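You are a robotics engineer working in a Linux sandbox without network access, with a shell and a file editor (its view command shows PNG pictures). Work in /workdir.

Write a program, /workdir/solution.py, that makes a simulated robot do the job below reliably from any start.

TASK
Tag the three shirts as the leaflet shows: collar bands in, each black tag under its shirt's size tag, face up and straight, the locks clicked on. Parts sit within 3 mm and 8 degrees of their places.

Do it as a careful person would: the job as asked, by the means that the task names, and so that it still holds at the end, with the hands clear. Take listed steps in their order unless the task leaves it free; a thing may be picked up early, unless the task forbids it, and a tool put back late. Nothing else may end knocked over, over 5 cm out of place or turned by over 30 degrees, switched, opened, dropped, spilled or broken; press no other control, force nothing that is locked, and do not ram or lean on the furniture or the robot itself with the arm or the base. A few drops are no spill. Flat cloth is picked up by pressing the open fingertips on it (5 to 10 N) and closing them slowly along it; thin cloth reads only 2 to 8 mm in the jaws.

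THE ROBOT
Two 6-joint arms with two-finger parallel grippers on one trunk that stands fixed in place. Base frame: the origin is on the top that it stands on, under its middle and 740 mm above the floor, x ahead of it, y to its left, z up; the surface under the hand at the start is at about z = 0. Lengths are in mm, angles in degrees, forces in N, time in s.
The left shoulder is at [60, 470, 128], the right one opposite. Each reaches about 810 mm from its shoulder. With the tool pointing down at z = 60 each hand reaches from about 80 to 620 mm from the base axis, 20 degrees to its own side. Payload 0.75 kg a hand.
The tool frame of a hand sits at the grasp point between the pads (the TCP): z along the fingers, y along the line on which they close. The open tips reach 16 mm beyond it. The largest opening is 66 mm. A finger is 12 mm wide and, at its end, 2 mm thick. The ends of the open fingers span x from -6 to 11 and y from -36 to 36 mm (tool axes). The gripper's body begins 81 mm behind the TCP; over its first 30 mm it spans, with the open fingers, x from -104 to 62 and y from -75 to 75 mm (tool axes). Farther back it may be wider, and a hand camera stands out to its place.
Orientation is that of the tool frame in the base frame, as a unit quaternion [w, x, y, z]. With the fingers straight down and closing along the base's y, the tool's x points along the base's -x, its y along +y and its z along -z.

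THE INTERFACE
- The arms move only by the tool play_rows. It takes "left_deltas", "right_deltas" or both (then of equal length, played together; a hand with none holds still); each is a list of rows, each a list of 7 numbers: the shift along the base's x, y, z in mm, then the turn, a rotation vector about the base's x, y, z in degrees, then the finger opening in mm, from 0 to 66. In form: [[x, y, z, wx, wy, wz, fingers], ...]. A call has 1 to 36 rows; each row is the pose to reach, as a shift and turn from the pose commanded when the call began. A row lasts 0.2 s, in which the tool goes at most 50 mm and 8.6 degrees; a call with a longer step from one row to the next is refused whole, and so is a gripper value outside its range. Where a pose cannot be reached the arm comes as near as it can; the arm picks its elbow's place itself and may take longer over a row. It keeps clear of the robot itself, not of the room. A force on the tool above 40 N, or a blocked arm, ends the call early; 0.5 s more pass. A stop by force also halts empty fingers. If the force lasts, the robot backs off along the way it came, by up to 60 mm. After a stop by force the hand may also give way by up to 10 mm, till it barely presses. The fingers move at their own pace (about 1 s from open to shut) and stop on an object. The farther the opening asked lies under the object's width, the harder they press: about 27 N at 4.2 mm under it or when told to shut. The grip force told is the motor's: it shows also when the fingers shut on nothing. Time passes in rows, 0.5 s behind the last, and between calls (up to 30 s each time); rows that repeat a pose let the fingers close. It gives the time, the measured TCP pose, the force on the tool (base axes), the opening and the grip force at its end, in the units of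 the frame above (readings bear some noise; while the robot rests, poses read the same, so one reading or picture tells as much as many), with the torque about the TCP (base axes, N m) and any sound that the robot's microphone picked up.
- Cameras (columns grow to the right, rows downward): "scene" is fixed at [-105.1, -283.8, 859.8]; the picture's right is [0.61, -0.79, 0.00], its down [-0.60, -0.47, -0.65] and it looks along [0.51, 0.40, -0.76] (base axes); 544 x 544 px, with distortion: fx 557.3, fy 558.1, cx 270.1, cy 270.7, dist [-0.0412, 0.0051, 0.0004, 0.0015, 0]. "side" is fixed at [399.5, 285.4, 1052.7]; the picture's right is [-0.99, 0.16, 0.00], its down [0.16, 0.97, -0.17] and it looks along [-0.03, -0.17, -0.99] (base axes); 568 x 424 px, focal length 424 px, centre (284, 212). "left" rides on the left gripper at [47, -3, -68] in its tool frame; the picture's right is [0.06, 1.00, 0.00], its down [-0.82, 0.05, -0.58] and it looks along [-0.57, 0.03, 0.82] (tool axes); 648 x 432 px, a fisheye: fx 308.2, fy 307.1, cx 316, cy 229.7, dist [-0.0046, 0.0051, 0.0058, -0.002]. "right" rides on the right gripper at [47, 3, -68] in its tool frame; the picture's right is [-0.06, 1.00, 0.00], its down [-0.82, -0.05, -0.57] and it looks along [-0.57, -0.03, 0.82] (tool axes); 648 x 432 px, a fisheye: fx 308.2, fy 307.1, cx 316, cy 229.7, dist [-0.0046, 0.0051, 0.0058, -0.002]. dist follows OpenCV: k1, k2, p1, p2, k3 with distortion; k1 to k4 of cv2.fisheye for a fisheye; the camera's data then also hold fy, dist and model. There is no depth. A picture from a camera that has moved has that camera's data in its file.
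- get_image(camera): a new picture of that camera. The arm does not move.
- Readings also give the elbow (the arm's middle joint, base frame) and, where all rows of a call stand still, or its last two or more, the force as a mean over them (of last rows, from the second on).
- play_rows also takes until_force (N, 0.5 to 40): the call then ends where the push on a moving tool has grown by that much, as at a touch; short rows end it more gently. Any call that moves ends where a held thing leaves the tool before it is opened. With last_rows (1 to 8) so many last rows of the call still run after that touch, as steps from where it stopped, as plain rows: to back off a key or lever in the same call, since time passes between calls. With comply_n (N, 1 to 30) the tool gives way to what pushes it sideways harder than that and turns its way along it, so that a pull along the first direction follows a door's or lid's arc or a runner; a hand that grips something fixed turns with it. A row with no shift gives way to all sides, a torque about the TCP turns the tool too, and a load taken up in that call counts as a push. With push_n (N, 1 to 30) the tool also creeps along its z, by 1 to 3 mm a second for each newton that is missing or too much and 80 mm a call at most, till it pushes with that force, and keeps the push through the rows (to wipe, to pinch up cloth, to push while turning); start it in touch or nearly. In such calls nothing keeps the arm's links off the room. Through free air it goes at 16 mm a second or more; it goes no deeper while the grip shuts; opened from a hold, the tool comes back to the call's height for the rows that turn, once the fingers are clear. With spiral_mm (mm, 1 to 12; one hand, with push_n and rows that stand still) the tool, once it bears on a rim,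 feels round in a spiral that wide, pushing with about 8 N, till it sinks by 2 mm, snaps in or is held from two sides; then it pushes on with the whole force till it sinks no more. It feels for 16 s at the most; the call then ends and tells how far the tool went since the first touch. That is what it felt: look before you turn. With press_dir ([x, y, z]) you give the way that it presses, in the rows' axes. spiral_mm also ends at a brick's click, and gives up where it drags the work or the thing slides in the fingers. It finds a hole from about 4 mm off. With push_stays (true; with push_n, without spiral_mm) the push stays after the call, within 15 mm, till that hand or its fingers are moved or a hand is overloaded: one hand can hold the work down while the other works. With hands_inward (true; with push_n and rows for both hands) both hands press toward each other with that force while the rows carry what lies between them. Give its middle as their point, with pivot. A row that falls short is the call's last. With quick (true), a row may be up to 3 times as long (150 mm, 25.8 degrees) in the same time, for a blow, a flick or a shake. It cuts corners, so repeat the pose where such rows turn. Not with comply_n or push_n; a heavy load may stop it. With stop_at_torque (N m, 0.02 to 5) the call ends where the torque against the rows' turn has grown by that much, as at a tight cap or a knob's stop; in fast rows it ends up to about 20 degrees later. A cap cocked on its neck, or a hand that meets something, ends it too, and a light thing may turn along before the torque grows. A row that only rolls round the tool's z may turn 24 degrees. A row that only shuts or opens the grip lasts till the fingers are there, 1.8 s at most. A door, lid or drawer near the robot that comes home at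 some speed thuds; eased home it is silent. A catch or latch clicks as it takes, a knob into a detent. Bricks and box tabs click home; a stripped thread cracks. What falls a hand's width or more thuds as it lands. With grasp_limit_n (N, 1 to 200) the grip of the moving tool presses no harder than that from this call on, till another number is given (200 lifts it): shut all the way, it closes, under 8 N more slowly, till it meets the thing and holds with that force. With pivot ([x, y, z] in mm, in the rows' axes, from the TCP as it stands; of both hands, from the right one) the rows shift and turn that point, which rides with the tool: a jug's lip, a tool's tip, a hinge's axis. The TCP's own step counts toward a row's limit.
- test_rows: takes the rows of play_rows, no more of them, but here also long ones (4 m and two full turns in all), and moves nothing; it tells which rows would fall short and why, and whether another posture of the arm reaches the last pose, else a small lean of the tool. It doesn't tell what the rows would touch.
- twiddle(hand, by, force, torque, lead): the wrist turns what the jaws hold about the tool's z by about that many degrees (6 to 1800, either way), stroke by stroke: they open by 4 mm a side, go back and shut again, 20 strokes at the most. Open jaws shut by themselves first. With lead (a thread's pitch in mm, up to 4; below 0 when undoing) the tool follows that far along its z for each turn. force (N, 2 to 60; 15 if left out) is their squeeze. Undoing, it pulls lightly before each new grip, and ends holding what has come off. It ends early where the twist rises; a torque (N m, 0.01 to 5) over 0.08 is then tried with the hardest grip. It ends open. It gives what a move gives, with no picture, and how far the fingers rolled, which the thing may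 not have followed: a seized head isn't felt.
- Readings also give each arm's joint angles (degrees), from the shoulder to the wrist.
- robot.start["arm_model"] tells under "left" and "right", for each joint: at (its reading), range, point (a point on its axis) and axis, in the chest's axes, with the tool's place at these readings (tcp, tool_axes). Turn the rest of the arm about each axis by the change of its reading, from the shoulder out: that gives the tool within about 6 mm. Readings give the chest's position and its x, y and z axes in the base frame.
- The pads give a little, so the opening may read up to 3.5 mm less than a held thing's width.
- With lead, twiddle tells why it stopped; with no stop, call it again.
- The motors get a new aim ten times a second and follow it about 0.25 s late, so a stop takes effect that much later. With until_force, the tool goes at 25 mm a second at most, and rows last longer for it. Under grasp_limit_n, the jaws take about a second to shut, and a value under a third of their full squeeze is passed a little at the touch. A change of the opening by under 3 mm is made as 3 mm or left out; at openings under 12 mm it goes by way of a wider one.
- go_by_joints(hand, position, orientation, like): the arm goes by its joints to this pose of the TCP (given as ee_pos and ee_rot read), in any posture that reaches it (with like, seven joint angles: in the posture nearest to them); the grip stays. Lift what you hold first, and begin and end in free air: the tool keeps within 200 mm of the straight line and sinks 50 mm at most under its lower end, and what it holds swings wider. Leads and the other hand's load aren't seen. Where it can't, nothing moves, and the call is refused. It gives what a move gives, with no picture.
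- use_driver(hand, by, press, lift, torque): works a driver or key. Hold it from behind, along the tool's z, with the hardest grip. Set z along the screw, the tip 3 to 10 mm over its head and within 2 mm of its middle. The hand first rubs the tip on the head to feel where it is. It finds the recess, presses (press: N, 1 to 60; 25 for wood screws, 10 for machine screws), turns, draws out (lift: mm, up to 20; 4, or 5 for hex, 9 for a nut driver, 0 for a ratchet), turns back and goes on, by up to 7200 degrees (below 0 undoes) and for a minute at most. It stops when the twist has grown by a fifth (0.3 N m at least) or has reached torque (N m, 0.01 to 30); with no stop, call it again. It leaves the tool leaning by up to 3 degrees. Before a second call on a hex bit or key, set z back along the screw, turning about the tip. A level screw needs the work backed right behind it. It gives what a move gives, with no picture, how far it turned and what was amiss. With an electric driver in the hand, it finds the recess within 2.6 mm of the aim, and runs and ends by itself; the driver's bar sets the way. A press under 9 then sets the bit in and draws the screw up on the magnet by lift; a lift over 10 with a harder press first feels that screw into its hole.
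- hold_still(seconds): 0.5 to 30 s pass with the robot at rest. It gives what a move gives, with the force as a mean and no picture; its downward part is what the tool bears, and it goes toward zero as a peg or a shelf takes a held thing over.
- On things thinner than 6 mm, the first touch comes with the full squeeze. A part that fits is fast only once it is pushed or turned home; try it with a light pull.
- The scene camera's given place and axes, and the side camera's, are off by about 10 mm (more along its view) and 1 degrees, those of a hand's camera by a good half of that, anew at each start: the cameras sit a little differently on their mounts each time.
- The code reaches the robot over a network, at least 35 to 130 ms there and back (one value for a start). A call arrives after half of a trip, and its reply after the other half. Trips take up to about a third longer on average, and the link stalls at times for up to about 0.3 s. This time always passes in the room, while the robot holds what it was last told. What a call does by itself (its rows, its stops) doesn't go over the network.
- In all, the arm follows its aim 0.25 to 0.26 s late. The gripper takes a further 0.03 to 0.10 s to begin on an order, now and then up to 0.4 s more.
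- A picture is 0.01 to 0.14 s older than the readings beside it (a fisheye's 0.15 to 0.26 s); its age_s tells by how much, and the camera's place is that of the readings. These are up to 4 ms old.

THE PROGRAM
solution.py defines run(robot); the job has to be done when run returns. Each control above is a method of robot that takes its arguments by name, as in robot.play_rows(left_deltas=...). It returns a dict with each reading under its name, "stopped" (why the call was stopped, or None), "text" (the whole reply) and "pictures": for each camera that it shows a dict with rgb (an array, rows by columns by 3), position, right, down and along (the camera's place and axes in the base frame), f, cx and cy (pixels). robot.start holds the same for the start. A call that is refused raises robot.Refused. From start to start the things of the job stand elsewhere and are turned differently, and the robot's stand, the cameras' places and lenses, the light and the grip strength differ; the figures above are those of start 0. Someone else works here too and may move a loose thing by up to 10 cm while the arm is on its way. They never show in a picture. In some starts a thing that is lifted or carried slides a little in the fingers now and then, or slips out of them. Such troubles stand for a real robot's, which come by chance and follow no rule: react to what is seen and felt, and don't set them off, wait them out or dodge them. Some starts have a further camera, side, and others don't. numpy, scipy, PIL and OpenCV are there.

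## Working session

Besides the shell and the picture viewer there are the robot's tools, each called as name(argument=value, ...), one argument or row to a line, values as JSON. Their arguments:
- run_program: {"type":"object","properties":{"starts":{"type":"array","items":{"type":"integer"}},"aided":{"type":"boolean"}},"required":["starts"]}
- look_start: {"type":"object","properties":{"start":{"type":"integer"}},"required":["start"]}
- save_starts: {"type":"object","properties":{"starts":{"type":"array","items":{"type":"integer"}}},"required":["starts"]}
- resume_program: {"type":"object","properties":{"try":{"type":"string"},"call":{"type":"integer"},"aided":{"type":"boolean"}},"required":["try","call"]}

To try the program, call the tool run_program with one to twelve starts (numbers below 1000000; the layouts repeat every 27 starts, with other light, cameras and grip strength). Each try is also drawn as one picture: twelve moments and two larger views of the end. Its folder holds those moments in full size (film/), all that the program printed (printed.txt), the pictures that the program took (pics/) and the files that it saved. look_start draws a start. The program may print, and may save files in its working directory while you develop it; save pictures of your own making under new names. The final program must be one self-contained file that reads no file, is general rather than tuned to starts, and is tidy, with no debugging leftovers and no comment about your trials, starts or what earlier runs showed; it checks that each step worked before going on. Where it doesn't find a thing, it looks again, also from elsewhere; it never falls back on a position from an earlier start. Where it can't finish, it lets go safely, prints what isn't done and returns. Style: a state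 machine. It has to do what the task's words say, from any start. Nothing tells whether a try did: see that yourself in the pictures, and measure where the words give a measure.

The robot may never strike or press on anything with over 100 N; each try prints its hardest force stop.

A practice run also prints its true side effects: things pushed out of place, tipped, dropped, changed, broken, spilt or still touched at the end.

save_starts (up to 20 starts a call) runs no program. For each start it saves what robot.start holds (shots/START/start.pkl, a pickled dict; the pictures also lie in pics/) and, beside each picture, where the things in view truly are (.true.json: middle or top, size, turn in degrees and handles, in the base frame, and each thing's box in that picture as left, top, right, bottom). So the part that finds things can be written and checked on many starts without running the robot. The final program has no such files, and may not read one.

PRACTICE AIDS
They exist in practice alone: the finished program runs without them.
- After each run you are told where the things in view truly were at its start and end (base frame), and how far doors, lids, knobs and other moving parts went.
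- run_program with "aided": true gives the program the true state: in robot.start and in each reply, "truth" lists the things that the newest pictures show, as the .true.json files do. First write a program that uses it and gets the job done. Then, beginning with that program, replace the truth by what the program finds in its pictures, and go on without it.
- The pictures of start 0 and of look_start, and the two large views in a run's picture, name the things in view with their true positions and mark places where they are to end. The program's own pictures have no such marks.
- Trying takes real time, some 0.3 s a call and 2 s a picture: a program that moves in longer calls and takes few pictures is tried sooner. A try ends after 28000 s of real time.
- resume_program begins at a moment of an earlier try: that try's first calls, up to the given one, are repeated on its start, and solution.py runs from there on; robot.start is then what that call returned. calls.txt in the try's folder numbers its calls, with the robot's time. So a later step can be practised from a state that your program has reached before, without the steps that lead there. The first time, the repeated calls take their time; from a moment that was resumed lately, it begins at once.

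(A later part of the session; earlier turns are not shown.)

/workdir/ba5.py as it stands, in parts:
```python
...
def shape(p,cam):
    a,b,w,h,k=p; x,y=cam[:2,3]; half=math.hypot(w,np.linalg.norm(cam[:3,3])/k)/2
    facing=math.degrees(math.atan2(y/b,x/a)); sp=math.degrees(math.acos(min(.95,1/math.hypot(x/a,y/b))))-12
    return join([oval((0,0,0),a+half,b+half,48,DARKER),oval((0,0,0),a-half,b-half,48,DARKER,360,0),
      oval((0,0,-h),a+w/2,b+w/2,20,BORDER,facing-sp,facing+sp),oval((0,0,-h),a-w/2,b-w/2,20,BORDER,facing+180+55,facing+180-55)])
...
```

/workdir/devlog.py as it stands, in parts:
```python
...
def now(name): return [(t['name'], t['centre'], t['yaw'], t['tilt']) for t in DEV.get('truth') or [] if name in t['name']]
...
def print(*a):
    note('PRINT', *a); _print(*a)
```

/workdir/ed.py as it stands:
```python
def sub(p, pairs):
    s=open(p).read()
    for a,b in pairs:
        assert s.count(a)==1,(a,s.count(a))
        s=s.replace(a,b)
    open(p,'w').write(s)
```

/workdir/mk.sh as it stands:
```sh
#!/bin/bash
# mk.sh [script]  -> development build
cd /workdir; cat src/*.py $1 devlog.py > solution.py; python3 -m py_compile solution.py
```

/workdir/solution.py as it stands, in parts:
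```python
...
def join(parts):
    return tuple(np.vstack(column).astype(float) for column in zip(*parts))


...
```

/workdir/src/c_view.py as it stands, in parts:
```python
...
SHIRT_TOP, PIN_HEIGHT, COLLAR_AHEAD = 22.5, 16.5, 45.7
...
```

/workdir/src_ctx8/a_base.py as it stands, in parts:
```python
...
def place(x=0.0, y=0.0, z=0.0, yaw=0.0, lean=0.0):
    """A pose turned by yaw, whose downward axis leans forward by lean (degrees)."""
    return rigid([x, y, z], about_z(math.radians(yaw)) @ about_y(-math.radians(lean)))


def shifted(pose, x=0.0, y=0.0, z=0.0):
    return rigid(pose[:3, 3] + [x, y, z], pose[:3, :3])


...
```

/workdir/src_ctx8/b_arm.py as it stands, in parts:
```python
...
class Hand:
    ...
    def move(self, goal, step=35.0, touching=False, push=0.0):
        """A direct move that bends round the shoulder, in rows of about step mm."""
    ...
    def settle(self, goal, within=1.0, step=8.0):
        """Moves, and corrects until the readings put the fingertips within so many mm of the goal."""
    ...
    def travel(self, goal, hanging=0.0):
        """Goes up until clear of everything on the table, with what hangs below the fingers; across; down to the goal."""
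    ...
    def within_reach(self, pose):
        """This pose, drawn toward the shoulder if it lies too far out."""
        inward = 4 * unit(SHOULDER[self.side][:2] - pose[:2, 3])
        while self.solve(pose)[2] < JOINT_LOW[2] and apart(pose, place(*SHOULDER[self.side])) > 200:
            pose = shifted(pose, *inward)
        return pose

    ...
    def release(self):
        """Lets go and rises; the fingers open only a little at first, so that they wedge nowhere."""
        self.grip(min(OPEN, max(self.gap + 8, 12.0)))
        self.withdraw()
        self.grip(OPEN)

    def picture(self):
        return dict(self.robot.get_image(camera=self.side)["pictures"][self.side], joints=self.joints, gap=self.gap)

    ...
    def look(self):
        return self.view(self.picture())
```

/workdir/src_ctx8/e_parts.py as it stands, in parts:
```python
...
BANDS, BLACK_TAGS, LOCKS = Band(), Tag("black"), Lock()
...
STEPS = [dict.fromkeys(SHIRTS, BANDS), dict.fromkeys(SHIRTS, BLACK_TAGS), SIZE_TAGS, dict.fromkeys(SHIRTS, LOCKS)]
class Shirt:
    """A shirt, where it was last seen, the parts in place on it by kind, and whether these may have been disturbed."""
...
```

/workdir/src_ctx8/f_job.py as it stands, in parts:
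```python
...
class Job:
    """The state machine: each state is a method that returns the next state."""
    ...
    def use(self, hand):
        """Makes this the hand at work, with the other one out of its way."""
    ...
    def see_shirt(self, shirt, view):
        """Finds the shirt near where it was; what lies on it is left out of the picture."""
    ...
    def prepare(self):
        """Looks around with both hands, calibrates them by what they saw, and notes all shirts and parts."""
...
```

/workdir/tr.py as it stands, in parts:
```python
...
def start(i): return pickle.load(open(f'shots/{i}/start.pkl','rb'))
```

run_program(
  starts=[200,201,202,203,204,205,206,207,208,209,210,211],
)

```text
start 200: the program ran to its end; ended at 808 s after 394 calls; force stops 0; side effects: none; picture: runs/047_start200/film.png
truly, at the start (base frame, mm): shirt board middle [290.0, 74.0, 20.0], turned -91.0 degrees; collar band middle [197.0, 474.0, 10.0], turned -109.0 degrees; black hang tag middle [486.0, 286.0, 14.0], turned -88.0 degrees; size six tag middle [495.0, 40.0, 14.0], turned -88.0 degrees; collar band middle [327.0, 496.0, 10.0], turned -94.0 degrees; black hang tag middle [490.0, 122.0, 14.0], turned -88.0 degrees; size four tag middle [501.0, -123.0, 14.0], turned -88.0 degrees; collar band middle [450.0, 467.0, 10.0], turned -83.0 degrees; black hang tag middle [495.0, -42.0, 14.0], turned -88.0 degrees; size eight tag middle [488.0, 204.0, 14.0], turned -88.0 degrees; tag lock middle [520.0, -203.0, 12.0], turned 92.0 degrees; tag lock middle [486.0, -246.0, 12.0], turned 92.0 degrees; tag lock middle [523.0, -287.0, 12.0], turned 92.0 degrees; tag rack middle [497.0, 7.0, 7.0], turned -88.0 degrees; tagging leaflet middle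 [680.0, 173.0, 133.0], turned -87.0 degrees; thumb nut middle [310.0, -425.0, 7.0], turned 90.0 degrees
truly, at the end (base frame, mm): shirt board middle [289.0, 74.0, 20.0], turned -91.0 degrees; collar band middle [367.0, -141.0, 32.0], turned -91.0 degrees; black hang tag middle [291.0, 288.0, 25.0], turned -91.0 degrees; size six tag middle [298.0, 287.0, 25.0], turned -91.0 degrees; collar band middle [376.0, 285.0, 32.0], turned -91.0 degrees; black hang tag middle [289.0, 74.0, 25.0], turned -91.0 degrees; size four tag middle [296.0, 75.0, 25.0], turned -91.0 degrees; collar band middle [371.0, 73.0, 32.0], turned -92.0 degrees; black hang tag middle [284.0, -139.0, 25.0], turned -91.0 degrees; size eight tag middle [289.0, -138.0, 25.0], turned -91.0 degrees; tag lock middle [329.0, 286.0, 35.0], turned 113.0 degrees; tag lock middle [326.0, 73.0, 35.0], turned 154.0 degrees; tag lock middle [322.0, -140.0, 35.0], turned 111.0 degrees; thumb nut middle [310.0, -425.0, 7.0], turned 90.0 degrees; thumb nut middle [250.0, -425.0, 7.0], turned 90.0 degrees; eyelet middle [370.0, -425.0, 8.0], turned 90.0 degrees
Shirt 6 is tagged.
Shirt 4 is tagged.
Shirt 8 is tagged.

start 201: the program ran to its end; ended at 792 s after 394 calls; force stops 0; side effects: none; picture: runs/047_start201/film.png
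truly, at the start (base frame, mm): shirt board middle [307.0, 53.0, 20.0], turned -89.0 degrees; collar band middle [196.0, 461.0, 10.0], turned -67.0 degrees; black hang tag middle [503.0, 469.0, 14.0], turned -89.0 degrees; size six tag middle [509.0, 223.0, 14.0], turned -89.0 degrees; collar band middle [317.0, 500.0, 10.0], turned -106.0 degrees; black hang tag middle [506.0, 305.0, 14.0], turned -89.0 degrees; size four tag middle [514.0, 59.0, 14.0], turned -89.0 degrees; collar band middle [399.0, 477.0, 10.0], turned -89.0 degrees; black hang tag middle [508.0, 141.0, 14.0], turned -89.0 degrees; size eight tag middle [504.0, 387.0, 14.0], turned -89.0 degrees; tag lock middle [532.0, -20.0, 12.0], turned 91.0 degrees; tag lock middle [497.0, -63.0, 12.0], turned 91.0 degrees; tag lock middle [534.0, -104.0, 12.0], turned 91.0 degrees; tag rack middle [511.0, 189.0, 7.0], turned -89.0 degrees; tagging leaflet middle [678.0, 45.0, 133.0], turned -89.0 degrees; eyelet middle [370.0, -425.0, 8.0], turned 90.0 degrees
truly, at the end (base frame, mm): shirt board middle [306.0, 53.0, 20.0], turned -89.0 degrees; collar band middle [392.0, -158.0, 32.0], turned -90.0 degrees; black hang tag middle [303.0, 266.0, 25.0], turned -89.0 degrees; size six tag middle [308.0, 267.0, 25.0], turned -89.0 degrees; collar band middle [386.0, 267.0, 32.0], turned -90.0 degrees; black hang tag middle [305.0, 53.0, 25.0], turned -89.0 degrees; size four tag middle [313.0, 54.0, 25.0], turned -89.0 degrees; collar band middle [389.0, 54.0, 32.0], turned -89.0 degrees; black hang tag middle [309.0, -159.0, 25.0], turned -89.0 degrees; size eight tag middle [313.0, -159.0, 25.0], turned -89.0 degrees; tag lock middle [340.0, 267.0, 35.0], turned 131.0 degrees; tag lock middle [343.0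, 54.0, 35.0], turned 114.0 degrees; tag lock middle [346.0, -159.0, 35.0], turned 107.0 degrees; thumb nut middle [310.0, -425.0, 7.0], turned 90.0 degrees; thumb nut middle [250.0, -425.0, 7.0], turned 90.0 degrees; eyelet middle [370.0, -425.0, 8.0], turned 90.0 degrees
Shirt 6 is tagged.
Shirt 4 is tagged.
Shirt 8 is tagged.

start 202: the program ran to its end; ended at 727 s after 366 calls; force stops 0; side effects: none; picture: runs/047_start202/film.png
truly, at the start (base frame, mm): shirt board middle [281.0, 172.0, 20.0], turned -95.0 degrees; collar band middle [137.0, 586.0, 10.0], turned -95.0 degrees; black hang tag middle [499.0, 450.0, 14.0], turned -90.0 degrees; size six tag middle [501.0, 204.0, 14.0], turned -90.0 degrees; collar band middle [225.0, 584.0, 10.0], turned -102.0 degrees; black hang tag middle [499.0, 286.0, 14.0], turned -90.0 degrees; size four tag middle [503.0, 40.0, 14.0], turned -90.0 degrees; collar band middle [429.0, 578.0, 10.0], turned -55.0 degrees; black hang tag middle [499.0, 122.0, 14.0], turned -90.0 degrees; size eight tag middle [499.0, 368.0, 14.0], turned -90.0 degrees; tag lock middle [520.0, -40.0, 12.0], turned 90.0 degrees; tag lock middle [484.0, -82.0, 12.0], turned 90.0 degrees; tag lock middle [520.0, -124.0, 12.0], turned 90.0 degrees; tag rack middle [502.0, 170.0, 7.0], turned -90.0 degrees; thumb nut middle [310.0, -325.0, 7.0], turned 90.0 degrees; thumb nut middle [250.0, -325.0, 7.0], turned 90.0 degrees
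truly, at the end (base frame, mm): shirt board middle [280.0, 172.0, 20.0], turned -95.0 degrees; collar band middle [343.0, -49.0, 32.0], turned -96.0 degrees; black hang tag middle [299.0, 385.0, 25.0], turned -96.0 degrees; size six tag middle [306.0, 384.0, 25.0], turned -96.0 degrees; collar band middle [364.0, 165.0, 32.0], turned -93.0 degrees; black hang tag middle [279.0, 172.0, 25.0], turned -95.0 degrees; size four tag middle [288.0, 171.0, 25.0], turned -95.0 degrees; collar band middle [383.0, 376.0, 32.0], turned -95.0 degrees; black hang tag middle [261.0, -39.0, 25.0], turned -96.0 degrees; size eight tag middle [263.0, -39.0, 25.0], turned -95.0 degrees; tag lock middle [317.0, 169.0, 35.0], turned 121.0 degrees; tag lock middle [337.0, 381.0, 35.0], turned 85.0 degrees; tag lock middle [297.0, -43.0, 35.0], turned 82.0 degrees; thumb nut middle [310.0, -325.0, 7.0], turned 90.0 degrees; thumb nut middle [250.0, -325.0, 7.0], turned 90.0 degrees; eyelet middle [370.0, -325.0, 8.0], turned 90.0 degrees
Shirt 6 is tagged.
Shirt 4 is tagged.
Shirt 8 is tagged.

start 203: the program ran to its end; ended at 879 s after 418 calls; force stops 0; side effects: none; picture: runs/047_start203/film.png
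truly, at the start (base frame, mm): shirt board middle [278.0, 60.0, 20.0], turned -87.0 degrees; collar band middle [230.0, 449.0, 10.0], turned -98.0 degrees; black hang tag middle [510.0, 398.0, 14.0], turned -93.0 degrees; size six tag middle [501.0, 152.0, 14.0], turned -93.0 degrees; collar band middle [314.0, 495.0, 10.0], turned -94.0 degrees; black hang tag middle [503.0, 234.0, 14.0], turned -93.0 degrees; size four tag middle [496.0, -12.0, 14.0], turned -93.0 degrees; collar band middle [395.0, 496.0, 10.0], turned -86.0 degrees; black hang tag middle [495.0, 71.0, 14.0], turned -93.0 degrees; size eight tag middle [506.0, 316.0, 14.0], turned -93.0 degrees; tag lock middle [509.0, -92.0, 12.0], turned 87.0 degrees; tag lock middle [471.0, -133.0, 12.0], turned 87.0 degrees; tag lock middle [505.0, -176.0, 12.0], turned 87.0 degrees; tag rack middle [501.0, 118.0, 7.0], turned -93.0 degrees; tagging leaflet middle [683.0, 95.0, 133.0], turned -89.0 degrees; eyelet middle [370.0, -425.0, 8.0], turned 90.0 degrees
truly, at the end (base frame, mm): shirt board middle [278.0, 60.0, 20.0], turned -87.0 degrees; collar band middle [373.0, -147.0, 32.0], turned -87.0 degrees; black hang tag middle [267.0, 272.0, 25.0], turned -87.0 degrees; size six tag middle [272.0, 273.0, 25.0], turned -87.0 degrees; collar band middle [349.0, 277.0, 32.0], turned -86.0 degrees; black hang tag middle [279.0, 60.0, 25.0], turned -87.0 degrees; size four tag middle [286.0, 61.0, 25.0], turned -87.0 degrees; collar band middle [361.0, 64.0, 32.0], turned -87.0 degrees; black hang tag middle [289.0, -152.0, 25.0], turned -87.0 degrees; size eight tag middle [294.0, -151.0, 25.0], turned -88.0 degrees; tag lock middle [303.0, 275.0, 35.0], turned 87.0 degrees; tag lock middle [315.0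, 62.0, 35.0], turned 87.0 degrees; tag lock middle [327.0, -150.0, 35.0], turned 44.0 degrees; thumb nut middle [310.0, -425.0, 7.0], turned 90.0 degrees; thumb nut middle [250.0, -425.0, 7.0], turned 90.0 degrees; eyelet middle [370.0, -425.0, 8.0], turned 90.0 degrees
Setback: the lock is not where it was
Shirt 6 is tagged.
Shirt 4 is tagged.
Shirt 8 is tagged.

start 204: the program ran to its end; ended at 789 s after 391 calls; force stops 0; side effects: none; picture: runs/047_start204/film.png
truly, at the start (base frame, mm): shirt board middle [272.0, 72.0, 20.0], turned -87.0 degrees; collar band middle [218.0, 500.0, 10.0], turned -73.0 degrees; black hang tag middle [491.0, 319.0, 14.0], turned -89.0 degrees; size six tag middle [498.0, 73.0, 14.0], turned -89.0 degrees; collar band middle [317.0, 497.0, 10.0], turned -100.0 degrees; black hang tag middle [495.0, 155.0, 14.0], turned -89.0 degrees; size four tag middle [504.0, -91.0, 14.0], turned -89.0 degrees; collar band middle [446.0, 481.0, 10.0], turned -70.0 degrees; black hang tag middle [498.0, -9.0, 14.0], turned -89.0 degrees; size eight tag middle [493.0, 237.0, 14.0], turned -89.0 degrees; tag lock middle [523.0, -171.0, 12.0], turned 91.0 degrees; tag lock middle [487.0, -213.0, 12.0], turned 91.0 degrees; tag lock middle [524.0, -255.0, 12.0], turned 91.0 degrees; tag rack middle [500.0, 39.0, 7.0], turned -89.0 degrees; tagging leaflet middle [678.0, 127.0, 133.0], turned -94.0 degrees; thumb nut middle [310.0, -425.0, 7.0], turned 90.0 degrees
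truly, at the end (base frame, mm): shirt board middle [272.0, 72.0, 20.0], turned -87.0 degrees; collar band middle [345.0, 288.0, 32.0], turned -88.0 degrees; black hang tag middle [262.0, 286.0, 25.0], turned -87.0 degrees; size six tag middle [267.0, 285.0, 25.0], turned -87.0 degrees; collar band middle [355.0, 76.0, 32.0], turned -88.0 degrees; black hang tag middle [271.0, 72.0, 25.0], turned -87.0 degrees; size four tag middle [279.0, 72.0, 25.0], turned -87.0 degrees; collar band middle [365.0, -136.0, 32.0], turned -88.0 degrees; black hang tag middle [282.0, -139.0, 25.0], turned -88.0 degrees; size eight tag middle [285.0, -139.0, 25.0], turned -87.0 degrees; tag lock middle [299.0, 287.0, 35.0], turned 96.0 degrees; tag lock middle [309.0, 74.0, 35.0], turned 114.0 degrees; tag lock middle [319.0, -139.0, 35.0], turned 94.0 degrees; thumb nut middle [310.0, -425.0, 7.0], turned 90.0 degrees; thumb nut middle [250.0, -425.0, 7.0], turned 90.0 degrees; eyelet middle [370.0, -425.0, 8.0], turned 90.0 degrees
Shirt 6 is tagged.
Shirt 4 is tagged.
Shirt 8 is tagged.

start 205: the program ran to its end; ended at 881 s after 430 calls; force stops 0; side effects: none; picture: runs/047_start205/film.png
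truly, at the start (base frame, mm): shirt board middle [285.0, 71.0, 20.0], turned -86.0 degrees; collar band middle [223.0, 466.0, 10.0], turned -89.0 degrees; black hang tag middle [496.0, 364.0, 14.0], turned -90.0 degrees; size six tag middle [497.0, 118.0, 14.0], turned -90.0 degrees; collar band middle [309.0, 490.0, 10.0], turned -107.0 degrees; black hang tag middle [495.0, 200.0, 14.0], turned -90.0 degrees; size four tag middle [498.0, -46.0, 14.0], turned -90.0 degrees; collar band middle [515.0, 473.0, 10.0], turned -77.0 degrees; black hang tag middle [495.0, 36.0, 14.0], turned -90.0 degrees; size eight tag middle [495.0, 282.0, 14.0], turned -90.0 degrees; tag lock middle [515.0, -127.0, 12.0], turned 90.0 degrees; tag lock middle [479.0, -168.0, 12.0], turned 90.0 degrees; tag lock middle [515.0, -211.0, 12.0], turned 90.0 degrees; tag rack middle [498.0, 84.0, 7.0], turned -90.0 degrees; tagging leaflet middle [663.0, 92.0, 133.0], turned -90.0 degrees; thumb nut middle [250.0, -425.0, 7.0], turned 90.0 degrees
truly, at the end (base frame, mm): shirt board middle [285.0, 71.0, 20.0], turned -86.0 degrees; collar band middle [368.0, 76.0, 32.0], turned -87.0 degrees; black hang tag middle [269.0, 284.0, 25.0], turned -86.0 degrees; size six tag middle [276.0, 284.0, 25.0], turned -86.0 degrees; collar band middle [352.0, 289.0, 32.0], turned -87.0 degrees; black hang tag middle [284.0, 72.0, 25.0], turned -86.0 degrees; size four tag middle [292.0, 71.0, 25.0], turned -86.0 degrees; collar band middle [383.0, -136.0, 32.0], turned -86.0 degrees; black hang tag middle [299.0, -142.0, 25.0], turned -86.0 degrees; size eight tag middle [305.0, -141.0, 25.0], turned -86.0 degrees; tag lock middle [307.0, 286.0, 35.0], turned 117.0 degrees; tag lock middle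 [322.0, 74.0, 35.0], turned 115.0 degrees; tag lock middle [337.0, -138.0, 35.0], turned 95.0 degrees; thumb nut middle [310.0, -425.0, 7.0], turned 90.0 degrees; thumb nut middle [250.0, -425.0, 7.0], turned 90.0 degrees; eyelet middle [370.0, -425.0, 8.0], turned 90.0 degrees
Setback: the collar band is not where it was
Shirt 6 is tagged.
Shirt 4 is tagged.
Shirt 8 is tagged.

start 206: the program ran to its end; ended at 875 s after 419 calls; force stops 0; side effects: none; picture: runs/047_start206/film.png
truly, at the start (base frame, mm): shirt board middle [284.0, 37.0, 20.0], turned -95.0 degrees; collar band middle [228.0, 486.0, 10.0], turned -81.0 degrees; black hang tag middle [508.0, 362.0, 14.0], turned -91.0 degrees; size six tag middle [504.0, 116.0, 14.0], turned -91.0 degrees; collar band middle [329.0, 504.0, 10.0], turned -87.0 degrees; black hang tag middle [504.0, 198.0, 14.0], turned -91.0 degrees; size four tag middle [503.0, -48.0, 14.0], turned -91.0 degrees; collar band middle [438.0, 476.0, 10.0], turned -79.0 degrees; black hang tag middle [501.0, 34.0, 14.0], turned -91.0 degrees; size eight tag middle [506.0, 280.0, 14.0], turned -91.0 degrees; tag lock middle [518.0, -128.0, 12.0], turned 89.0 degrees; tag lock middle [481.0, -169.0, 12.0], turned 89.0 degrees; tag lock middle [516.0, -212.0, 12.0], turned 89.0 degrees; tag rack middle [505.0, 82.0, 7.0], turned -91.0 degrees; thumb nut middle [310.0, -425.0, 7.0], turned 90.0 degrees; eyelet middle [370.0, -425.0, 8.0], turned 90.0 degrees
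truly, at the end (base frame, mm): shirt board middle [283.0, 37.0, 20.0], turned -95.0 degrees; collar band middle [348.0, -183.0, 32.0], turned -96.0 degrees; black hang tag middle [301.0, 250.0, 25.0], turned -95.0 degrees; size six tag middle [307.0, 249.0, 25.0], turned -95.0 degrees; collar band middle [384.0, 242.0, 32.0], turned -96.0 degrees; black hang tag middle [282.0, 39.0, 25.0], turned -95.0 degrees; size four tag middle [291.0, 38.0, 25.0], turned -95.0 degrees; collar band middle [365.0, 30.0, 32.0], turned -96.0 degrees; black hang tag middle [264.0, -174.0, 25.0], turned -95.0 degrees; size eight tag middle [268.0, -174.0, 25.0], turned -95.0 degrees; tag lock middle [338.0, 247.0, 35.0], turned 83.0 degrees; tag lock middle [320.0, 34.0, 35.0], turned 84.0 degrees; tag lock middle [302.0, -178.0, 35.0], turned 83.0 degrees; thumb nut middle [310.0, -425.0, 7.0], turned 90.0 degrees; thumb nut middle [250.0, -425.0, 7.0], turned 90.0 degrees; eyelet middle [370.0, -425.0, 8.0], turned 90.0 degrees
Shirt 6 is tagged.
Shirt 4 is tagged.
Shirt 8 is tagged.

start 207: the program ran to its end; ended at 800 s after 398 calls; force stops 0; side effects: none; picture: runs/047_start207/film.png
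truly, at the start (base frame, mm): shirt board middle [264.0, 75.0, 20.0], turned -93.0 degrees; collar band middle [203.0, 482.0, 10.0], turned -106.0 degrees; black hang tag middle [506.0, 347.0, 14.0], turned -91.0 degrees; size six tag middle [502.0, 101.0, 14.0], turned -91.0 degrees; collar band middle [329.0, 504.0, 10.0], turned -93.0 degrees; black hang tag middle [502.0, 183.0, 14.0], turned -91.0 degrees; size four tag middle [500.0, -63.0, 14.0], turned -91.0 degrees; collar band middle [499.0, 450.0, 10.0], turned -74.0 degrees; black hang tag middle [498.0, 19.0, 14.0], turned -91.0 degrees; size eight tag middle [504.0, 265.0, 14.0], turned -91.0 degrees; tag lock middle [515.0, -143.0, 12.0], turned 89.0 degrees; tag lock middle [478.0, -184.0, 12.0], turned 89.0 degrees; tag lock middle [513.0, -227.0, 12.0], turned 89.0 degrees; tag rack middle [502.0, 67.0, 7.0], turned -91.0 degrees; tagging leaflet middle [684.0, 65.0, 133.0], turned -87.0 degrees; thumb nut middle [310.0, -425.0, 7.0], turned 90.0 degrees
truly, at the end (base frame, mm): shirt board middle [264.0, 75.0, 20.0], turned -93.0 degrees; collar band middle [335.0, -142.0, 32.0], turned -94.0 degrees; black hang tag middle [275.0, 288.0, 25.0], turned -93.0 degrees; size six tag middle [281.0, 287.0, 25.0], turned -93.0 degrees; collar band middle [358.0, 283.0, 32.0], turned -93.0 degrees; black hang tag middle [263.0, 73.0, 25.0], turned -93.0 degrees; size four tag middle [272.0, 73.0, 25.0], turned -93.0 degrees; collar band middle [347.0, 71.0, 32.0], turned -94.0 degrees; black hang tag middle [252.0, -137.0, 25.0], turned -93.0 degrees; size eight tag middle [255.0, -138.0, 25.0], turned -93.0 degrees; tag lock middle [312.0, 285.0, 35.0], turned 61.0 degrees; tag lock middle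 [301.0, 73.0, 35.0], turned 106.0 degrees; tag lock middle [289.0, -140.0, 35.0], turned 86.0 degrees; thumb nut middle [310.0, -425.0, 7.0], turned 90.0 degrees; thumb nut middle [250.0, -425.0, 7.0], turned 90.0 degrees; eyelet middle [370.0, -425.0, 8.0], turned 90.0 degrees
Setback: the collar band is not where it was
Setback: no black tag is in sight and in reach
Shirt 6 is tagged.
Shirt 4 is tagged.
Shirt 8 is tagged.

start 208: the program ran to its end; ended at 856 s after 408 calls; force stops 0; side effects: none; picture: runs/047_start208/film.png
truly, at the start (base frame, mm): shirt board middle [276.0, 39.0, 20.0], turned -85.0 degrees; collar band middle [234.0, 459.0, 10.0], turned -102.0 degrees; black hang tag middle [499.0, 385.0, 14.0], turned -91.0 degrees; size six tag middle [497.0, 139.0, 14.0], turned -91.0 degrees; collar band middle [329.0, 471.0, 10.0], turned -90.0 degrees; black hang tag middle [497.0, 221.0, 14.0], turned -91.0 degrees; size four tag middle [497.0, -25.0, 14.0], turned -91.0 degrees; collar band middle [447.0, 497.0, 10.0], turned -111.0 degrees; black hang tag middle [494.0, 57.0, 14.0], turned -91.0 degrees; size eight tag middle [498.0, 303.0, 14.0], turned -91.0 degrees; tag lock middle [513.0, -105.0, 12.0], turned 89.0 degrees; tag lock middle [476.0, -146.0, 12.0], turned 89.0 degrees; tag lock middle [511.0, -189.0, 12.0], turned 89.0 degrees; tag rack middle [498.0, 105.0, 7.0], turned -91.0 degrees; tagging leaflet middle [677.0, 115.0, 133.0], turned -95.0 degrees; thumb nut middle [310.0, -425.0, 7.0], turned 90.0 degrees
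truly, at the end (base frame, mm): shirt board middle [276.0, 39.0, 20.0], turned -85.0 degrees; collar band middle [378.0, -165.0, 32.0], turned -86.0 degrees; black hang tag middle [256.0, 252.0, 25.0], turned -85.0 degrees; size six tag middle [262.0, 253.0, 25.0], turned -85.0 degrees; collar band middle [359.0, 48.0, 32.0], turned -86.0 degrees; black hang tag middle [276.0, 38.0, 25.0], turned -85.0 degrees; size four tag middle [283.0, 40.0, 25.0], turned -84.0 degrees; collar band middle [340.0, 258.0, 32.0], turned -86.0 degrees; black hang tag middle [295.0, -171.0, 25.0], turned -85.0 degrees; size eight tag middle [298.0, -173.0, 25.0], turned -85.0 degrees; tag lock middle [294.0, 255.0, 35.0], turned 92.0 degrees; tag lock middle [313.0, 43.0, 35.0], turned 92.0 degrees; tag lock middle [332.0, -169.0, 35.0], turned 94.0 degrees; thumb nut middle [310.0, -425.0, 7.0], turned 90.0 degrees; thumb nut middle [250.0, -425.0, 7.0], turned 90.0 degrees; eyelet middle [370.0, -425.0, 8.0], turned 90.0 degrees
Shirt 6 is tagged.
Shirt 4 is tagged.
Shirt 8 is tagged.

start 209: the program ran to its end; ended at 791 s after 388 calls; force stops 0; side effects: none; picture: runs/047_start209/film.png
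truly, at the start (base frame, mm): shirt board middle [258.0, 50.0, 20.0], turned -89.0 degrees; collar band middle [217.0, 488.0, 10.0], turned -59.0 degrees; black hang tag middle [494.0, 472.0, 14.0], turned -89.0 degrees; size six tag middle [502.0, 226.0, 14.0], turned -89.0 degrees; collar band middle [326.0, 486.0, 10.0], turned -104.0 degrees; black hang tag middle [498.0, 308.0, 14.0], turned -89.0 degrees; size four tag middle [508.0, 62.0, 14.0], turned -89.0 degrees; collar band middle [404.0, 476.0, 10.0], turned -90.0 degrees; black hang tag middle [502.0, 144.0, 14.0], turned -89.0 degrees; size eight tag middle [496.0, 390.0, 14.0], turned -89.0 degrees; tag lock middle [527.0, -18.0, 12.0], turned 91.0 degrees; tag lock middle [492.0, -61.0, 12.0], turned 91.0 degrees; tag lock middle [529.0, -102.0, 12.0], turned 91.0 degrees; tag rack middle [504.0, 192.0, 7.0], turned -89.0 degrees; thumb nut middle [310.0, -425.0, 7.0], turned 90.0 degrees; thumb nut middle [250.0, -425.0, 7.0], turned 90.0 degrees
truly, at the end (base frame, mm): shirt board middle [257.0, 50.0, 20.0], turned -89.0 degrees; collar band middle [336.0, 263.0, 32.0], turned -89.0 degrees; black hang tag middle [252.0, 262.0, 25.0], turned -89.0 degrees; size six tag middle [258.0, 262.0, 25.0], turned -89.0 degrees; collar band middle [341.0, 50.0, 32.0], turned -89.0 degrees; black hang tag middle [257.0, 50.0, 25.0], turned -88.0 degrees; size four tag middle [265.0, 49.0, 25.0], turned -89.0 degrees; collar band middle [345.0, -162.0, 32.0], turned -89.0 degrees; black hang tag middle [262.0, -162.0, 25.0], turned -89.0 degrees; size eight tag middle [265.0, -163.0, 25.0], turned -89.0 degrees; tag lock middle [289.0, 263.0, 35.0], turned 130.0 degrees; tag lock middle [294.0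, 50.0, 35.0], turned 91.0 degrees; tag lock middle [299.0, -163.0, 35.0], turned 106.0 degrees; thumb nut middle [310.0, -425.0, 7.0], turned 90.0 degrees; thumb nut middle [250.0, -425.0, 7.0], turned 90.0 degrees; eyelet middle [370.0, -425.0, 8.0], turned 90.0 degrees
Shirt 6 is tagged.
Shirt 4 is tagged.
Shirt 8 is tagged.

start 210: the program ran to its end; ended at 805 s after 387 calls; force stops 0; side effects: none; picture: runs/047_start210/film.png
truly, at the start (base frame, mm): shirt board middle [267.0, 41.0, 20.0], turned -83.0 degrees; collar band middle [229.0, 470.0, 10.0], turned -77.0 degrees; black hang tag middle [499.0, 350.0, 14.0], turned -90.0 degrees; size six tag middle [501.0, 104.0, 14.0], turned -90.0 degrees; collar band middle [309.0, 450.0, 10.0], turned -86.0 degrees; black hang tag middle [499.0, 186.0, 14.0], turned -90.0 degrees; size four tag middle [503.0, -60.0, 14.0], turned -90.0 degrees; collar band middle [479.0, 474.0, 10.0], turned -88.0 degrees; black hang tag middle [499.0, 22.0, 14.0], turned -90.0 degrees; size eight tag middle [499.0, 268.0, 14.0], turned -90.0 degrees; tag lock middle [520.0, -140.0, 12.0], turned 90.0 degrees; tag lock middle [484.0, -182.0, 12.0], turned 90.0 degrees; tag lock middle [520.0, -224.0, 12.0], turned 90.0 degrees; tag rack middle [502.0, 70.0, 7.0], turned -90.0 degrees; thumb nut middle [310.0, -425.0, 7.0], turned 90.0 degrees; eyelet middle [370.0, -425.0, 8.0], turned 90.0 degrees
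truly, at the end (base frame, mm): shirt board middle [267.0, 41.0, 20.0], turned -83.0 degrees; collar band middle [325.0, 262.0, 32.0], turned -83.0 degrees; black hang tag middle [240.0, 254.0, 25.0], turned -83.0 degrees; size six tag middle [247.0, 255.0, 25.0], turned -84.0 degrees; collar band middle [374.0, -160.0, 32.0], turned -83.0 degrees; black hang tag middle [266.0, 42.0, 25.0], turned -83.0 degrees; size four tag middle [274.0, 42.0, 25.0], turned -83.0 degrees; collar band middle [350.0, 51.0, 32.0], turned -84.0 degrees; black hang tag middle [291.0, -169.0, 25.0], turned -83.0 degrees; size eight tag middle [295.0, -169.0, 25.0], turned -83.0 degrees; tag lock middle [278.0, 257.0, 35.0], turned 94.0 degrees; tag lock middle [303.0, 46.0, 35.0], turned 98.0 degrees; tag lock middle [329.0, -166.0, 35.0], turned 97.0 degrees; thumb nut middle [310.0, -425.0, 7.0], turned 90.0 degrees; thumb nut middle [250.0, -425.0, 7.0], turned 90.0 degrees; eyelet middle [370.0, -425.0, 8.0], turned 90.0 degrees
Shirt 6 is tagged.
Shirt 4 is tagged.
Shirt 8 is tagged.

start 211: the program ran to its end; ended at 982 s after 457 calls; force stops 0; side effects: none; picture: runs/047_start211/film.png
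truly, at the start (base frame, mm): shirt board middle [277.0, 75.0, 20.0], turned -91.0 degrees; collar band middle [219.0, 474.0, 10.0], turned -84.0 degrees; black hang tag middle [479.0, 322.0, 14.0], turned -87.0 degrees; size six tag middle [496.0, 77.0, 14.0], turned -87.0 degrees; collar band middle [329.0, 479.0, 10.0], turned -90.0 degrees; black hang tag middle [489.0, 159.0, 14.0], turned -87.0 degrees; size four tag middle [508.0, -87.0, 14.0], turned -87.0 degrees; collar band middle [509.0, 430.0, 10.0], turned -119.0 degrees; black hang tag middle [499.0, -5.0, 14.0], turned -87.0 degrees; size eight tag middle [484.0, 241.0, 14.0], turned -87.0 degrees; tag lock middle [530.0, -165.0, 12.0], turned 93.0 degrees; tag lock middle [496.0, -209.0, 12.0], turned 93.0 degrees; tag lock middle [535.0, -249.0, 12.0], turned 93.0 degrees; guide bar middle [345.0, -660.0, 21.0], turned -90.0 degrees; red string cone middle [460.0, -660.0, 58.0], turned 90.0 degrees; white string cone middle [460.0, -748.0, 58.0], turned 90.0 degrees
truly, at the end (base frame, mm): shirt board middle [276.0, 74.0, 20.0], turned -91.0 degrees; collar band middle [360.0, 73.0, 32.0], turned -92.0 degrees; black hang tag middle [278.0, 287.0, 25.0], turned -91.0 degrees; size six tag middle [284.0, 286.0, 25.0], turned -91.0 degrees; collar band middle [361.0, 286.0, 32.0], turned -90.0 degrees; black hang tag middle [275.0, 75.0, 25.0], turned -91.0 degrees; size four tag middle [283.0, 72.0, 25.0], turned -89.0 degrees; collar band middle [356.0, -138.0, 32.0], turned -91.0 degrees; black hang tag middle [273.0, -140.0, 25.0], turned -91.0 degrees; size eight tag middle [276.0, -139.0, 25.0], turned -91.0 degrees; tag lock middle [315.0, 287.0, 35.0], turned 92.0 degrees; tag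 lock middle [313.0, 74.0, 35.0], turned 116.0 degrees; tag lock middle [310.0, -139.0, 35.0], turned 112.0 degrees; thumb nut middle [310.0, -425.0, 7.0], turned 90.0 degrees; thumb nut middle [250.0, -425.0, 7.0], turned 90.0 degrees; eyelet middle [370.0, -425.0, 8.0], turned 90.0 degrees
Setback: the size 4 tag does not yet sit right on shirt 4
Setback: the size 4 tag does not yet sit right on shirt 4
Setback: no click came from the lock
Shirt 6 is tagged.
Shirt 4 is tagged.
Shirt 8 is tagged.
```

```bash
cd /workdir && ls runs/047_start211 runs/047_start211/film; cat judge.py | head -50; grep -n -i 'snap\|pop\|click\|thud' runs/047_start211/calls.txt | head -20; head -5 runs/047_start211/calls.txt
```

```text
runs/047_start211:
calls.txt
film
film.png
pics
printed.txt
solution.py

runs/047_start211/film:
00_0s.png
01_38s.png
02_82s.png
03_124s.png
04_179s.png
05_250s.png
06_315s.png
07_439s.png
08_606s.png
09_792s.png
10_880s.png
11_982s.png
"""Judges runs from the true end state logged in the last pictures."""
import sys,glob,pickle,math,numpy as np
for d in sorted(sum((glob.glob('/workdir/runs/'+g) for g in sys.argv[1:]),[])):
    print(d.split('/')[-1], open(d+'/printed.txt').read().strip().replace('\n',' | ').replace('Setback: ','')[:400])
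1 1.0 s go_by_joints
2 2.0 s go_by_joints
3 5.7 s play_rows
4 10.4 s play_rows
5 12.8 s play_rows
```

View /workdir/runs/047_start211/film.png

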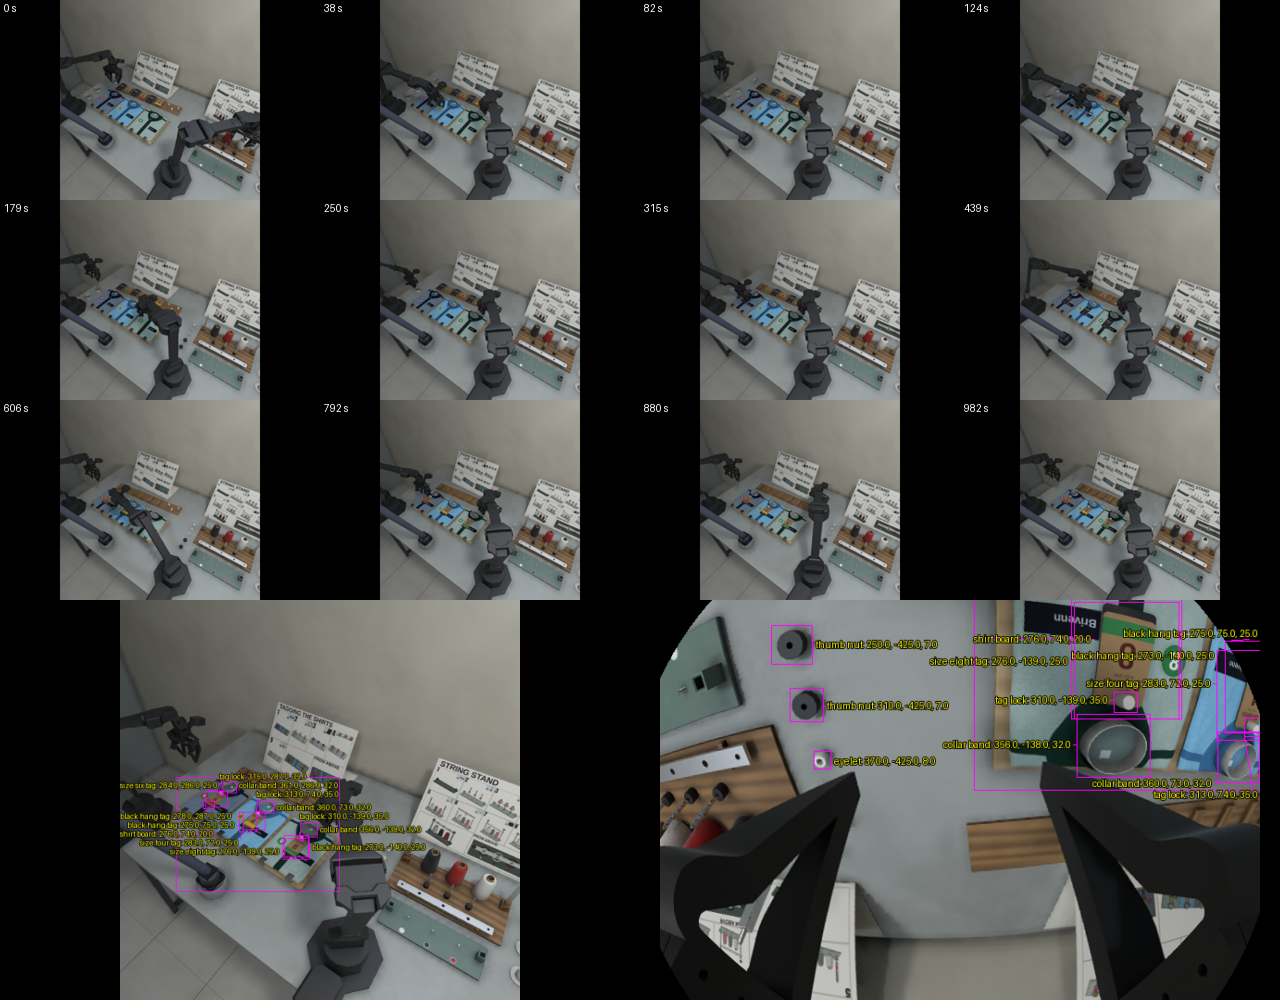

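```bash
cd /workdir && cat > meas.py <<'E'
import sys, math, numpy as np
# per line: start | board x y yaw | 3 bands | 3 black | six four eight | 3 locks (x y)
for line in open(sys.argv[1]):
    if not line.strip(): continue
    s,b,bands,blacks,sizes,locks=[np.array(p.split(),float) for p in line.split('|')]
    bands,blacks,sizes,locks=bands.reshape(3,3),blacks.reshape(3,3),sizes.reshape(3,3),locks.reshape(3,2)
    locks=locks[np.argsort(-locks[:,1])]; d=locks[0]-locks[2]
    yaw=np.clip(math.degrees(math.atan2(d[1],d[0]))-180,b[2]-.5,b[2]+.5)   # the board's turn is told to a whole degree only
    a=math.radians(yaw+90); ex,ey=np.array([math.cos(a),math.sin(a)]),np.array([-math.sin(a),math.cos(a)])
    out=[]
    for name,arr,ahead in (('band',bands,[82.7]*3),('black',blacks,[0]*3),('size',sizes,[6,8,4]),('lock',locks,[37]*3)):
        if name!='size': arr=arr[np.argsort(-arr[:,1])]
        e=[np.linalg.norm(p[:2]-(b[:2]+ex*h+ey*y)) for p,h,y in zip(arr,ahead,(212.5,0,-212.5))]
        out.append(f'{name} {max(e):.1f} mm'+(f' {np.abs(arr[:,2]-yaw).max():.1f} deg' if arr.shape[1]>2 else ''))
    print(int(s[0]),' | '.join(out))
E
cat > r047.txt <<'E'
200 | 289 74 -91 | 367 -141 -91 376 285 -91 371 73 -92 | 291 288 -91 289 74 -91 284 -139 -91 | 298 287 -91 296 75 -91 289 -138 -91 | 329 286 326 73 322 -140
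201 | 306 53 -89 | 392 -158 -90 386 267 -90 389 54 -89 | 303 266 -89 305 53 -89 309 -159 -89 | 308 267 -89 313 54 -89 313 -159 -89 | 340 267 343 54 346 -159
202 | 280 172 -95 | 343 -49 -96 364 165 -93 383 376 -95 | 299 385 -96 279 172 -95 261 -39 -96 | 306 384 -96 288 171 -95 263 -39 -95 | 317 169 337 381 297 -43
203 | 278 60 -87 | 373 -147 -87 349 277 -86 361 64 -87 | 267 272 -87 279 60 -87 289 -152 -87 | 272 273 -87 286 61 -87 294 -151 -88 | 303 275 315 62 327 -150
204 | 272 72 -87 | 345 288 -88 355 76 -88 365 -136 -88 | 262 286 -87 271 72 -87 282 -139 -88 | 267 285 -87 279 72 -87 285 -139 -87 | 299 287 309 74 319 -139
205 | 285 71 -86 | 368 76 -87 352 289 -87 383 -136 -86 | 269 284 -86 284 72 -86 299 -142 -86 | 276 284 -86 292 71 -86 305 -141 -86 | 307 286 322 74 337 -138
206 | 283 37 -95 | 348 -183 -96 384 242 -96 365 30 -96 | 301 250 -95 282 39 -95 264 -174 -95 | 307 249 -95 291 38 -95 268 -174 -95 | 338 247 320 34 302 -178
207 | 264 75 -93 | 335 -142 -94 358 283 -93 347 71 -94 | 275 288 -93 263 73 -93 252 -137 -93 | 281 287 -93 272 73 -93 255 -138 -93 | 312 285 301 73 289 -140
208 | 276 39 -85 | 378 -165 -86 359 48 -86 340 258 -86 | 256 252 -85 276 38 -85 295 -171 -85 | 262 253 -85 283 40 -84 298 -173 -85 | 294 255 313 43 332 -169
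209 | 257 50 -89 | 336 263 -89 341 50 -89 345 -162 -89 | 252 262 -89 257 50 -88 262 -162 -89 | 258 262 -89 265 49 -89 265 -163 -89 | 289 263 294 50 299 -163
210 | 267 41 -83 | 325 262 -83 374 -160 -83 350 51 -84 | 240 254 -83 266 42 -83 291 -169 -83 | 247 255 -84 274 42 -83 295 -169 -83 | 278 257 303 46 329 -166
211 | 276 74 -91 | 360 73 -92 361 286 -90 356 -138 -91 | 278 287 -91 275 75 -91 273 -140 -91 | 284 286 -91 283 72 -89 276 -139 -91 | 315 287 313 74 310 -139
E
python3 meas.py r047.txt; cp solution.py final_a.py; tail -130 runs/047_start211/calls.txt | awk '{printf "%s:%s:%s ", $1,$2,substr($4,1,4)}'; ls runs/047_start211/pics | tail -30 | tr '\n' ' '
```

```text
200 band 1.7 mm 1.1 deg | black 2.1 mm 0.1 deg | size 1.5 mm 0.1 deg | lock 1.0 mm
201 band 0.5 mm 0.8 deg | black 1.0 mm 0.2 deg | size 1.8 mm 0.2 deg | lock 1.0 mm
202 band 1.8 mm 2.4 deg | black 1.7 mm 0.6 deg | size 1.4 mm 0.6 deg | lock 0.9 mm
203 band 0.8 mm 0.8 deg | black 1.0 mm 0.2 deg | size 0.9 mm 1.2 deg | lock 0.8 mm
204 band 0.6 mm 0.7 deg | black 1.7 mm 0.7 deg | size 1.4 mm 0.3 deg | lock 1.0 mm
205 band 1.0 mm 1.0 deg | black 1.4 mm 0.0 deg | size 1.1 mm 0.0 deg | lock 0.4 mm
206 band 1.4 mm 1.2 deg | black 2.2 mm 0.2 deg | size 1.7 mm 0.2 deg | lock 1.4 mm
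207 band 0.6 mm 0.9 deg | black 2.2 mm 0.1 deg | size 1.6 mm 0.1 deg | lock 0.9 mm
208 band 1.7 mm 1.1 deg | black 1.7 mm 0.1 deg | size 2.1 mm 0.9 deg | lock 1.1 mm
209 band 2.3 mm 0.3 deg | black 0.4 mm 0.7 deg | size 1.2 mm 0.3 deg | lock 1.4 mm
210 band 1.3 mm 0.9 deg | black 2.6 mm 0.1 deg | size 2.4 mm 0.9 deg | lock 0.9 mm
211 band 1.5 mm 1.3 deg | black 1.6 mm 0.3 deg | size 2.2 mm 1.7 deg | lock 1.1 mm
328:695.7:play 329:698.6:play 330:700.2:play 331:703.8:play 332:704.0:get_ 333:707.9:play 334:708.0:get_ 335:710.7:play 336:713.0:play 337:715.2:play 338:718.2:play 339:719.9:play 340:722.9:play 341:724.5:play 342:726.9:play 343:731.0:play 344:735.5:play 345:735.6:get_ 346:738.3:play 347:738.4:get_ 348:740.1:play 349:742.9:play 350:744.6:play 351:747.8:play 352:748.0:get_ 353:751.7:play 354:751.8:get_ 355:755.1:play 356:755.2:get_ 357:757.6:play 358:759.8:play 359:762.0:play 360:764.3:play 361:767.5:play 362:769.8:play 363:772.6:play 364:775.7:play 365:778.7:play 366:780.9:play 367:782.4:play 368:785.4:play 369:787.1:play 370:789.3:play 371:791.7:play 372:791.9:get_ 373:794.2:play 374:794.4:get_ 375:797.5:play 376:800.9:play 377:801.1:get_ 378:803.8:play 379:803.9:get_ 380:805.6:play 381:808.5:play 382:810.1:play 383:813.8:play 384:813.9:get_ 385:818.2:play 386:818.4:get_ 387:821.6:play 388:821.8:get_ 389:824.1:play 390:827.1:play 391:829.4:play 392:831.6:play 393:834.7:play 394:837.7:play 395:839.9:play 396:841.4:play 397:844.6:play 398:846.2:play 399:850.5:play 400:854.5:play 401:854.7:get_ 402:857.0:play 403:857.1:get_ 404:861.3:play 405:865.0:play 406:865.1:get_ 407:868.1:play 408:868.2:get_ 409:869.9:play 410:872.8:play 411:875.0:play 412:876.6:play 413:880.3:play 414:880.4:get_ 415:884.3:play 416:884.4:get_ 417:887.8:play 418:887.9:get_ 419:890.2:play 420:892.5:play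 421:895.7:play 422:897.9:play 423:900.6:play 424:903.6:play 425:906.7:play 426:909.7:play 427:912.7:play 428:915.0:play 429:916.4:play 430:919.4:play 431:921.1:play 432:923.3:play 433:925.7:play 434:925.9:get_ 435:928.0:play 436:931.0:play 437:933.5:play 438:935.7:play 439:938.5:play 440:941.6:play 441:944.7:play 442:947.7:play 443:950.7:play 444:953.7:play 445:956.8:play 446:959.8:play 447:963.0:play 448:965.2:play 449:966.6:play 450:969.5:play 451:971.5:play 452:973.9:play 453:974.1:get_ 454:976.4:play 455:976.5:get_ 456:979.8:play 457:982.0:play 426_right.json 426_right.png 428_right.json 428_right.png 433_right.json 433_right.png 435_right.json 435_right.png 437_right.json 437_right.png 451_left.json 451_left.png 453_left.json 453_left.png 456_right.json 456_right.png 458_right.json 458_right.png 465_right.json 465_right.png 467_right.json 467_right.png 469_right.json 469_right.png 485_right.json 485_right.png 505_right.json 505_right.png 507_right.json 507_right.png 
```

```bash
cd /workdir && cat > e17.py <<'E'


def run(robot):
    job = Job(robot)
    for size, y in ((6, 287), (4, 74), (8, -139)):
        shirt = job.shirts[size] = Shirt(size)
        shirt.pose = place(313, y, SHIRT_TOP)
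        shirt.wears = {step[size]: None for step in STEPS}
    job.prepare()
    for size in (8, 4, 6):
        shirt = job.shirts[size]
        hand = job.use(job.hands['left' if size == 6 else 'right'])
        grip = LOCKS.seat @ place(0, 0, -7, 0, 22)
        hand.travel(hand.within_reach(shirt.pose @ place(-45, 0, 60, 0, 6)))
        job.see_shirt(shirt, hand.look())
        hand.move(shifted(shirt.pose @ grip, z=22), 10)
        job.see_shirt(shirt, hand.look())
        hand.grip(34.0)
        hand.settle(shirt.pose @ grip, 0.8, 5)
        hand.heard = ''
        hand.grip(0.0, 2.0)
        g0 = hand.gap
        hand.move(shifted(hand.pose, z=22), 2, touching=True)
        hand.picture()
        print(size, 'gap on the lock', g0, 'gap after rising', hand.gap, 'heard', repr(hand.heard), now('lock'))
        hand.release()
E
./mk.sh e17.py
```

```text
(no output)
```

resume_program(
  try="047_start211",
  call=457,
  aided=true,
)

```text
start 211: the program ran to its end; ended at 982 s after 0 calls; force stops 0; side effects: none; picture: runs/048_start211/film.png
truly, at the start (base frame, mm): shirt board middle [277.0, 75.0, 20.0], turned -91.0 degrees; collar band middle [219.0, 474.0, 10.0], turned -84.0 degrees; black hang tag middle [479.0, 322.0, 14.0], turned -87.0 degrees; size six tag middle [496.0, 77.0, 14.0], turned -87.0 degrees; collar band middle [329.0, 479.0, 10.0], turned -90.0 degrees; black hang tag middle [489.0, 159.0, 14.0], turned -87.0 degrees; size four tag middle [508.0, -87.0, 14.0], turned -87.0 degrees; collar band middle [509.0, 430.0, 10.0], turned -119.0 degrees; black hang tag middle [499.0, -5.0, 14.0], turned -87.0 degrees; size eight tag middle [484.0, 241.0, 14.0], turned -87.0 degrees; tag lock middle [530.0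, -165.0, 12.0], turned 93.0 degrees; tag lock middle [496.0, -209.0, 12.0], turned 93.0 degrees; tag lock middle [535.0, -249.0, 12.0], turned 93.0 degrees; guide bar middle [345.0, -660.0, 21.0], turned -90.0 degrees; red string cone middle [460.0, -660.0, 58.0], turned 90.0 degrees; white string cone middle [460.0, -748.0, 58.0], turned 90.0 degrees
truly, at the end (base frame, mm): shirt board middle [276.0, 74.0, 20.0], turned -91.0 degrees; collar band middle [360.0, 73.0, 32.0], turned -92.0 degrees; black hang tag middle [278.0, 287.0, 25.0], turned -91.0 degrees; size six tag middle [284.0, 286.0, 25.0], turned -91.0 degrees; collar band middle [361.0, 286.0, 32.0], turned -90.0 degrees; black hang tag middle [275.0, 75.0, 25.0], turned -91.0 degrees; size four tag middle [283.0, 72.0, 25.0], turned -89.0 degrees; collar band middle [356.0, -138.0, 32.0], turned -91.0 degrees; black hang tag middle [273.0, -140.0, 25.0], turned -91.0 degrees; size eight tag middle [276.0, -139.0, 25.0], turned -91.0 degrees; tag lock middle [315.0, 287.0, 35.0], turned 92.0 degrees; tag lock middle [313.0, 74.0, 35.0], turned 116.0 degrees; tag lock middle [310.0, -139.0, 35.0], turned 112.0 degrees; thumb nut middle [310.0, -425.0, 7.0], turned 90.0 degrees; thumb nut middle [250.0, -425.0, 7.0], turned 90.0 degrees; eyelet middle [370.0, -425.0, 8.0], turned 90.0 degrees
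Traceback (most recent call last):
  File "solution.py", line 1729, in run
    try: _run(Spy(robot))
         ~~~~^^^^^^^^^^^^
  File "solution.py", line 1636, in run
    job = Job(robot)
  File "solution.py", line 1079, in __init__
    self.hands = {side: Hand(robot, side) for side in LOOKOUTS}
                        ~~~~^^^^^^^^^^^^^
  File "solution.py", line 160, in __init__
    self.mount = inverse(self.pose) @ camera_pose(robot.start["pictures"][side])
                                                  ~~~~~~~~~~~~~~~~~~~~~~~^^^^^^
KeyError: 'right'
```

```bash
cd /workdir && python3 - <<'E'
from ed import sub
sub('e17.py', [("    job = Job(robot)\n", "    robot.start['pictures'] = {s: robot.get_image(camera=s)['pictures'][s] for s in ('left', 'right')}\n    job = Job(robot)\n")])
E
./mk.sh e17.py
```

```text
(no output)
```

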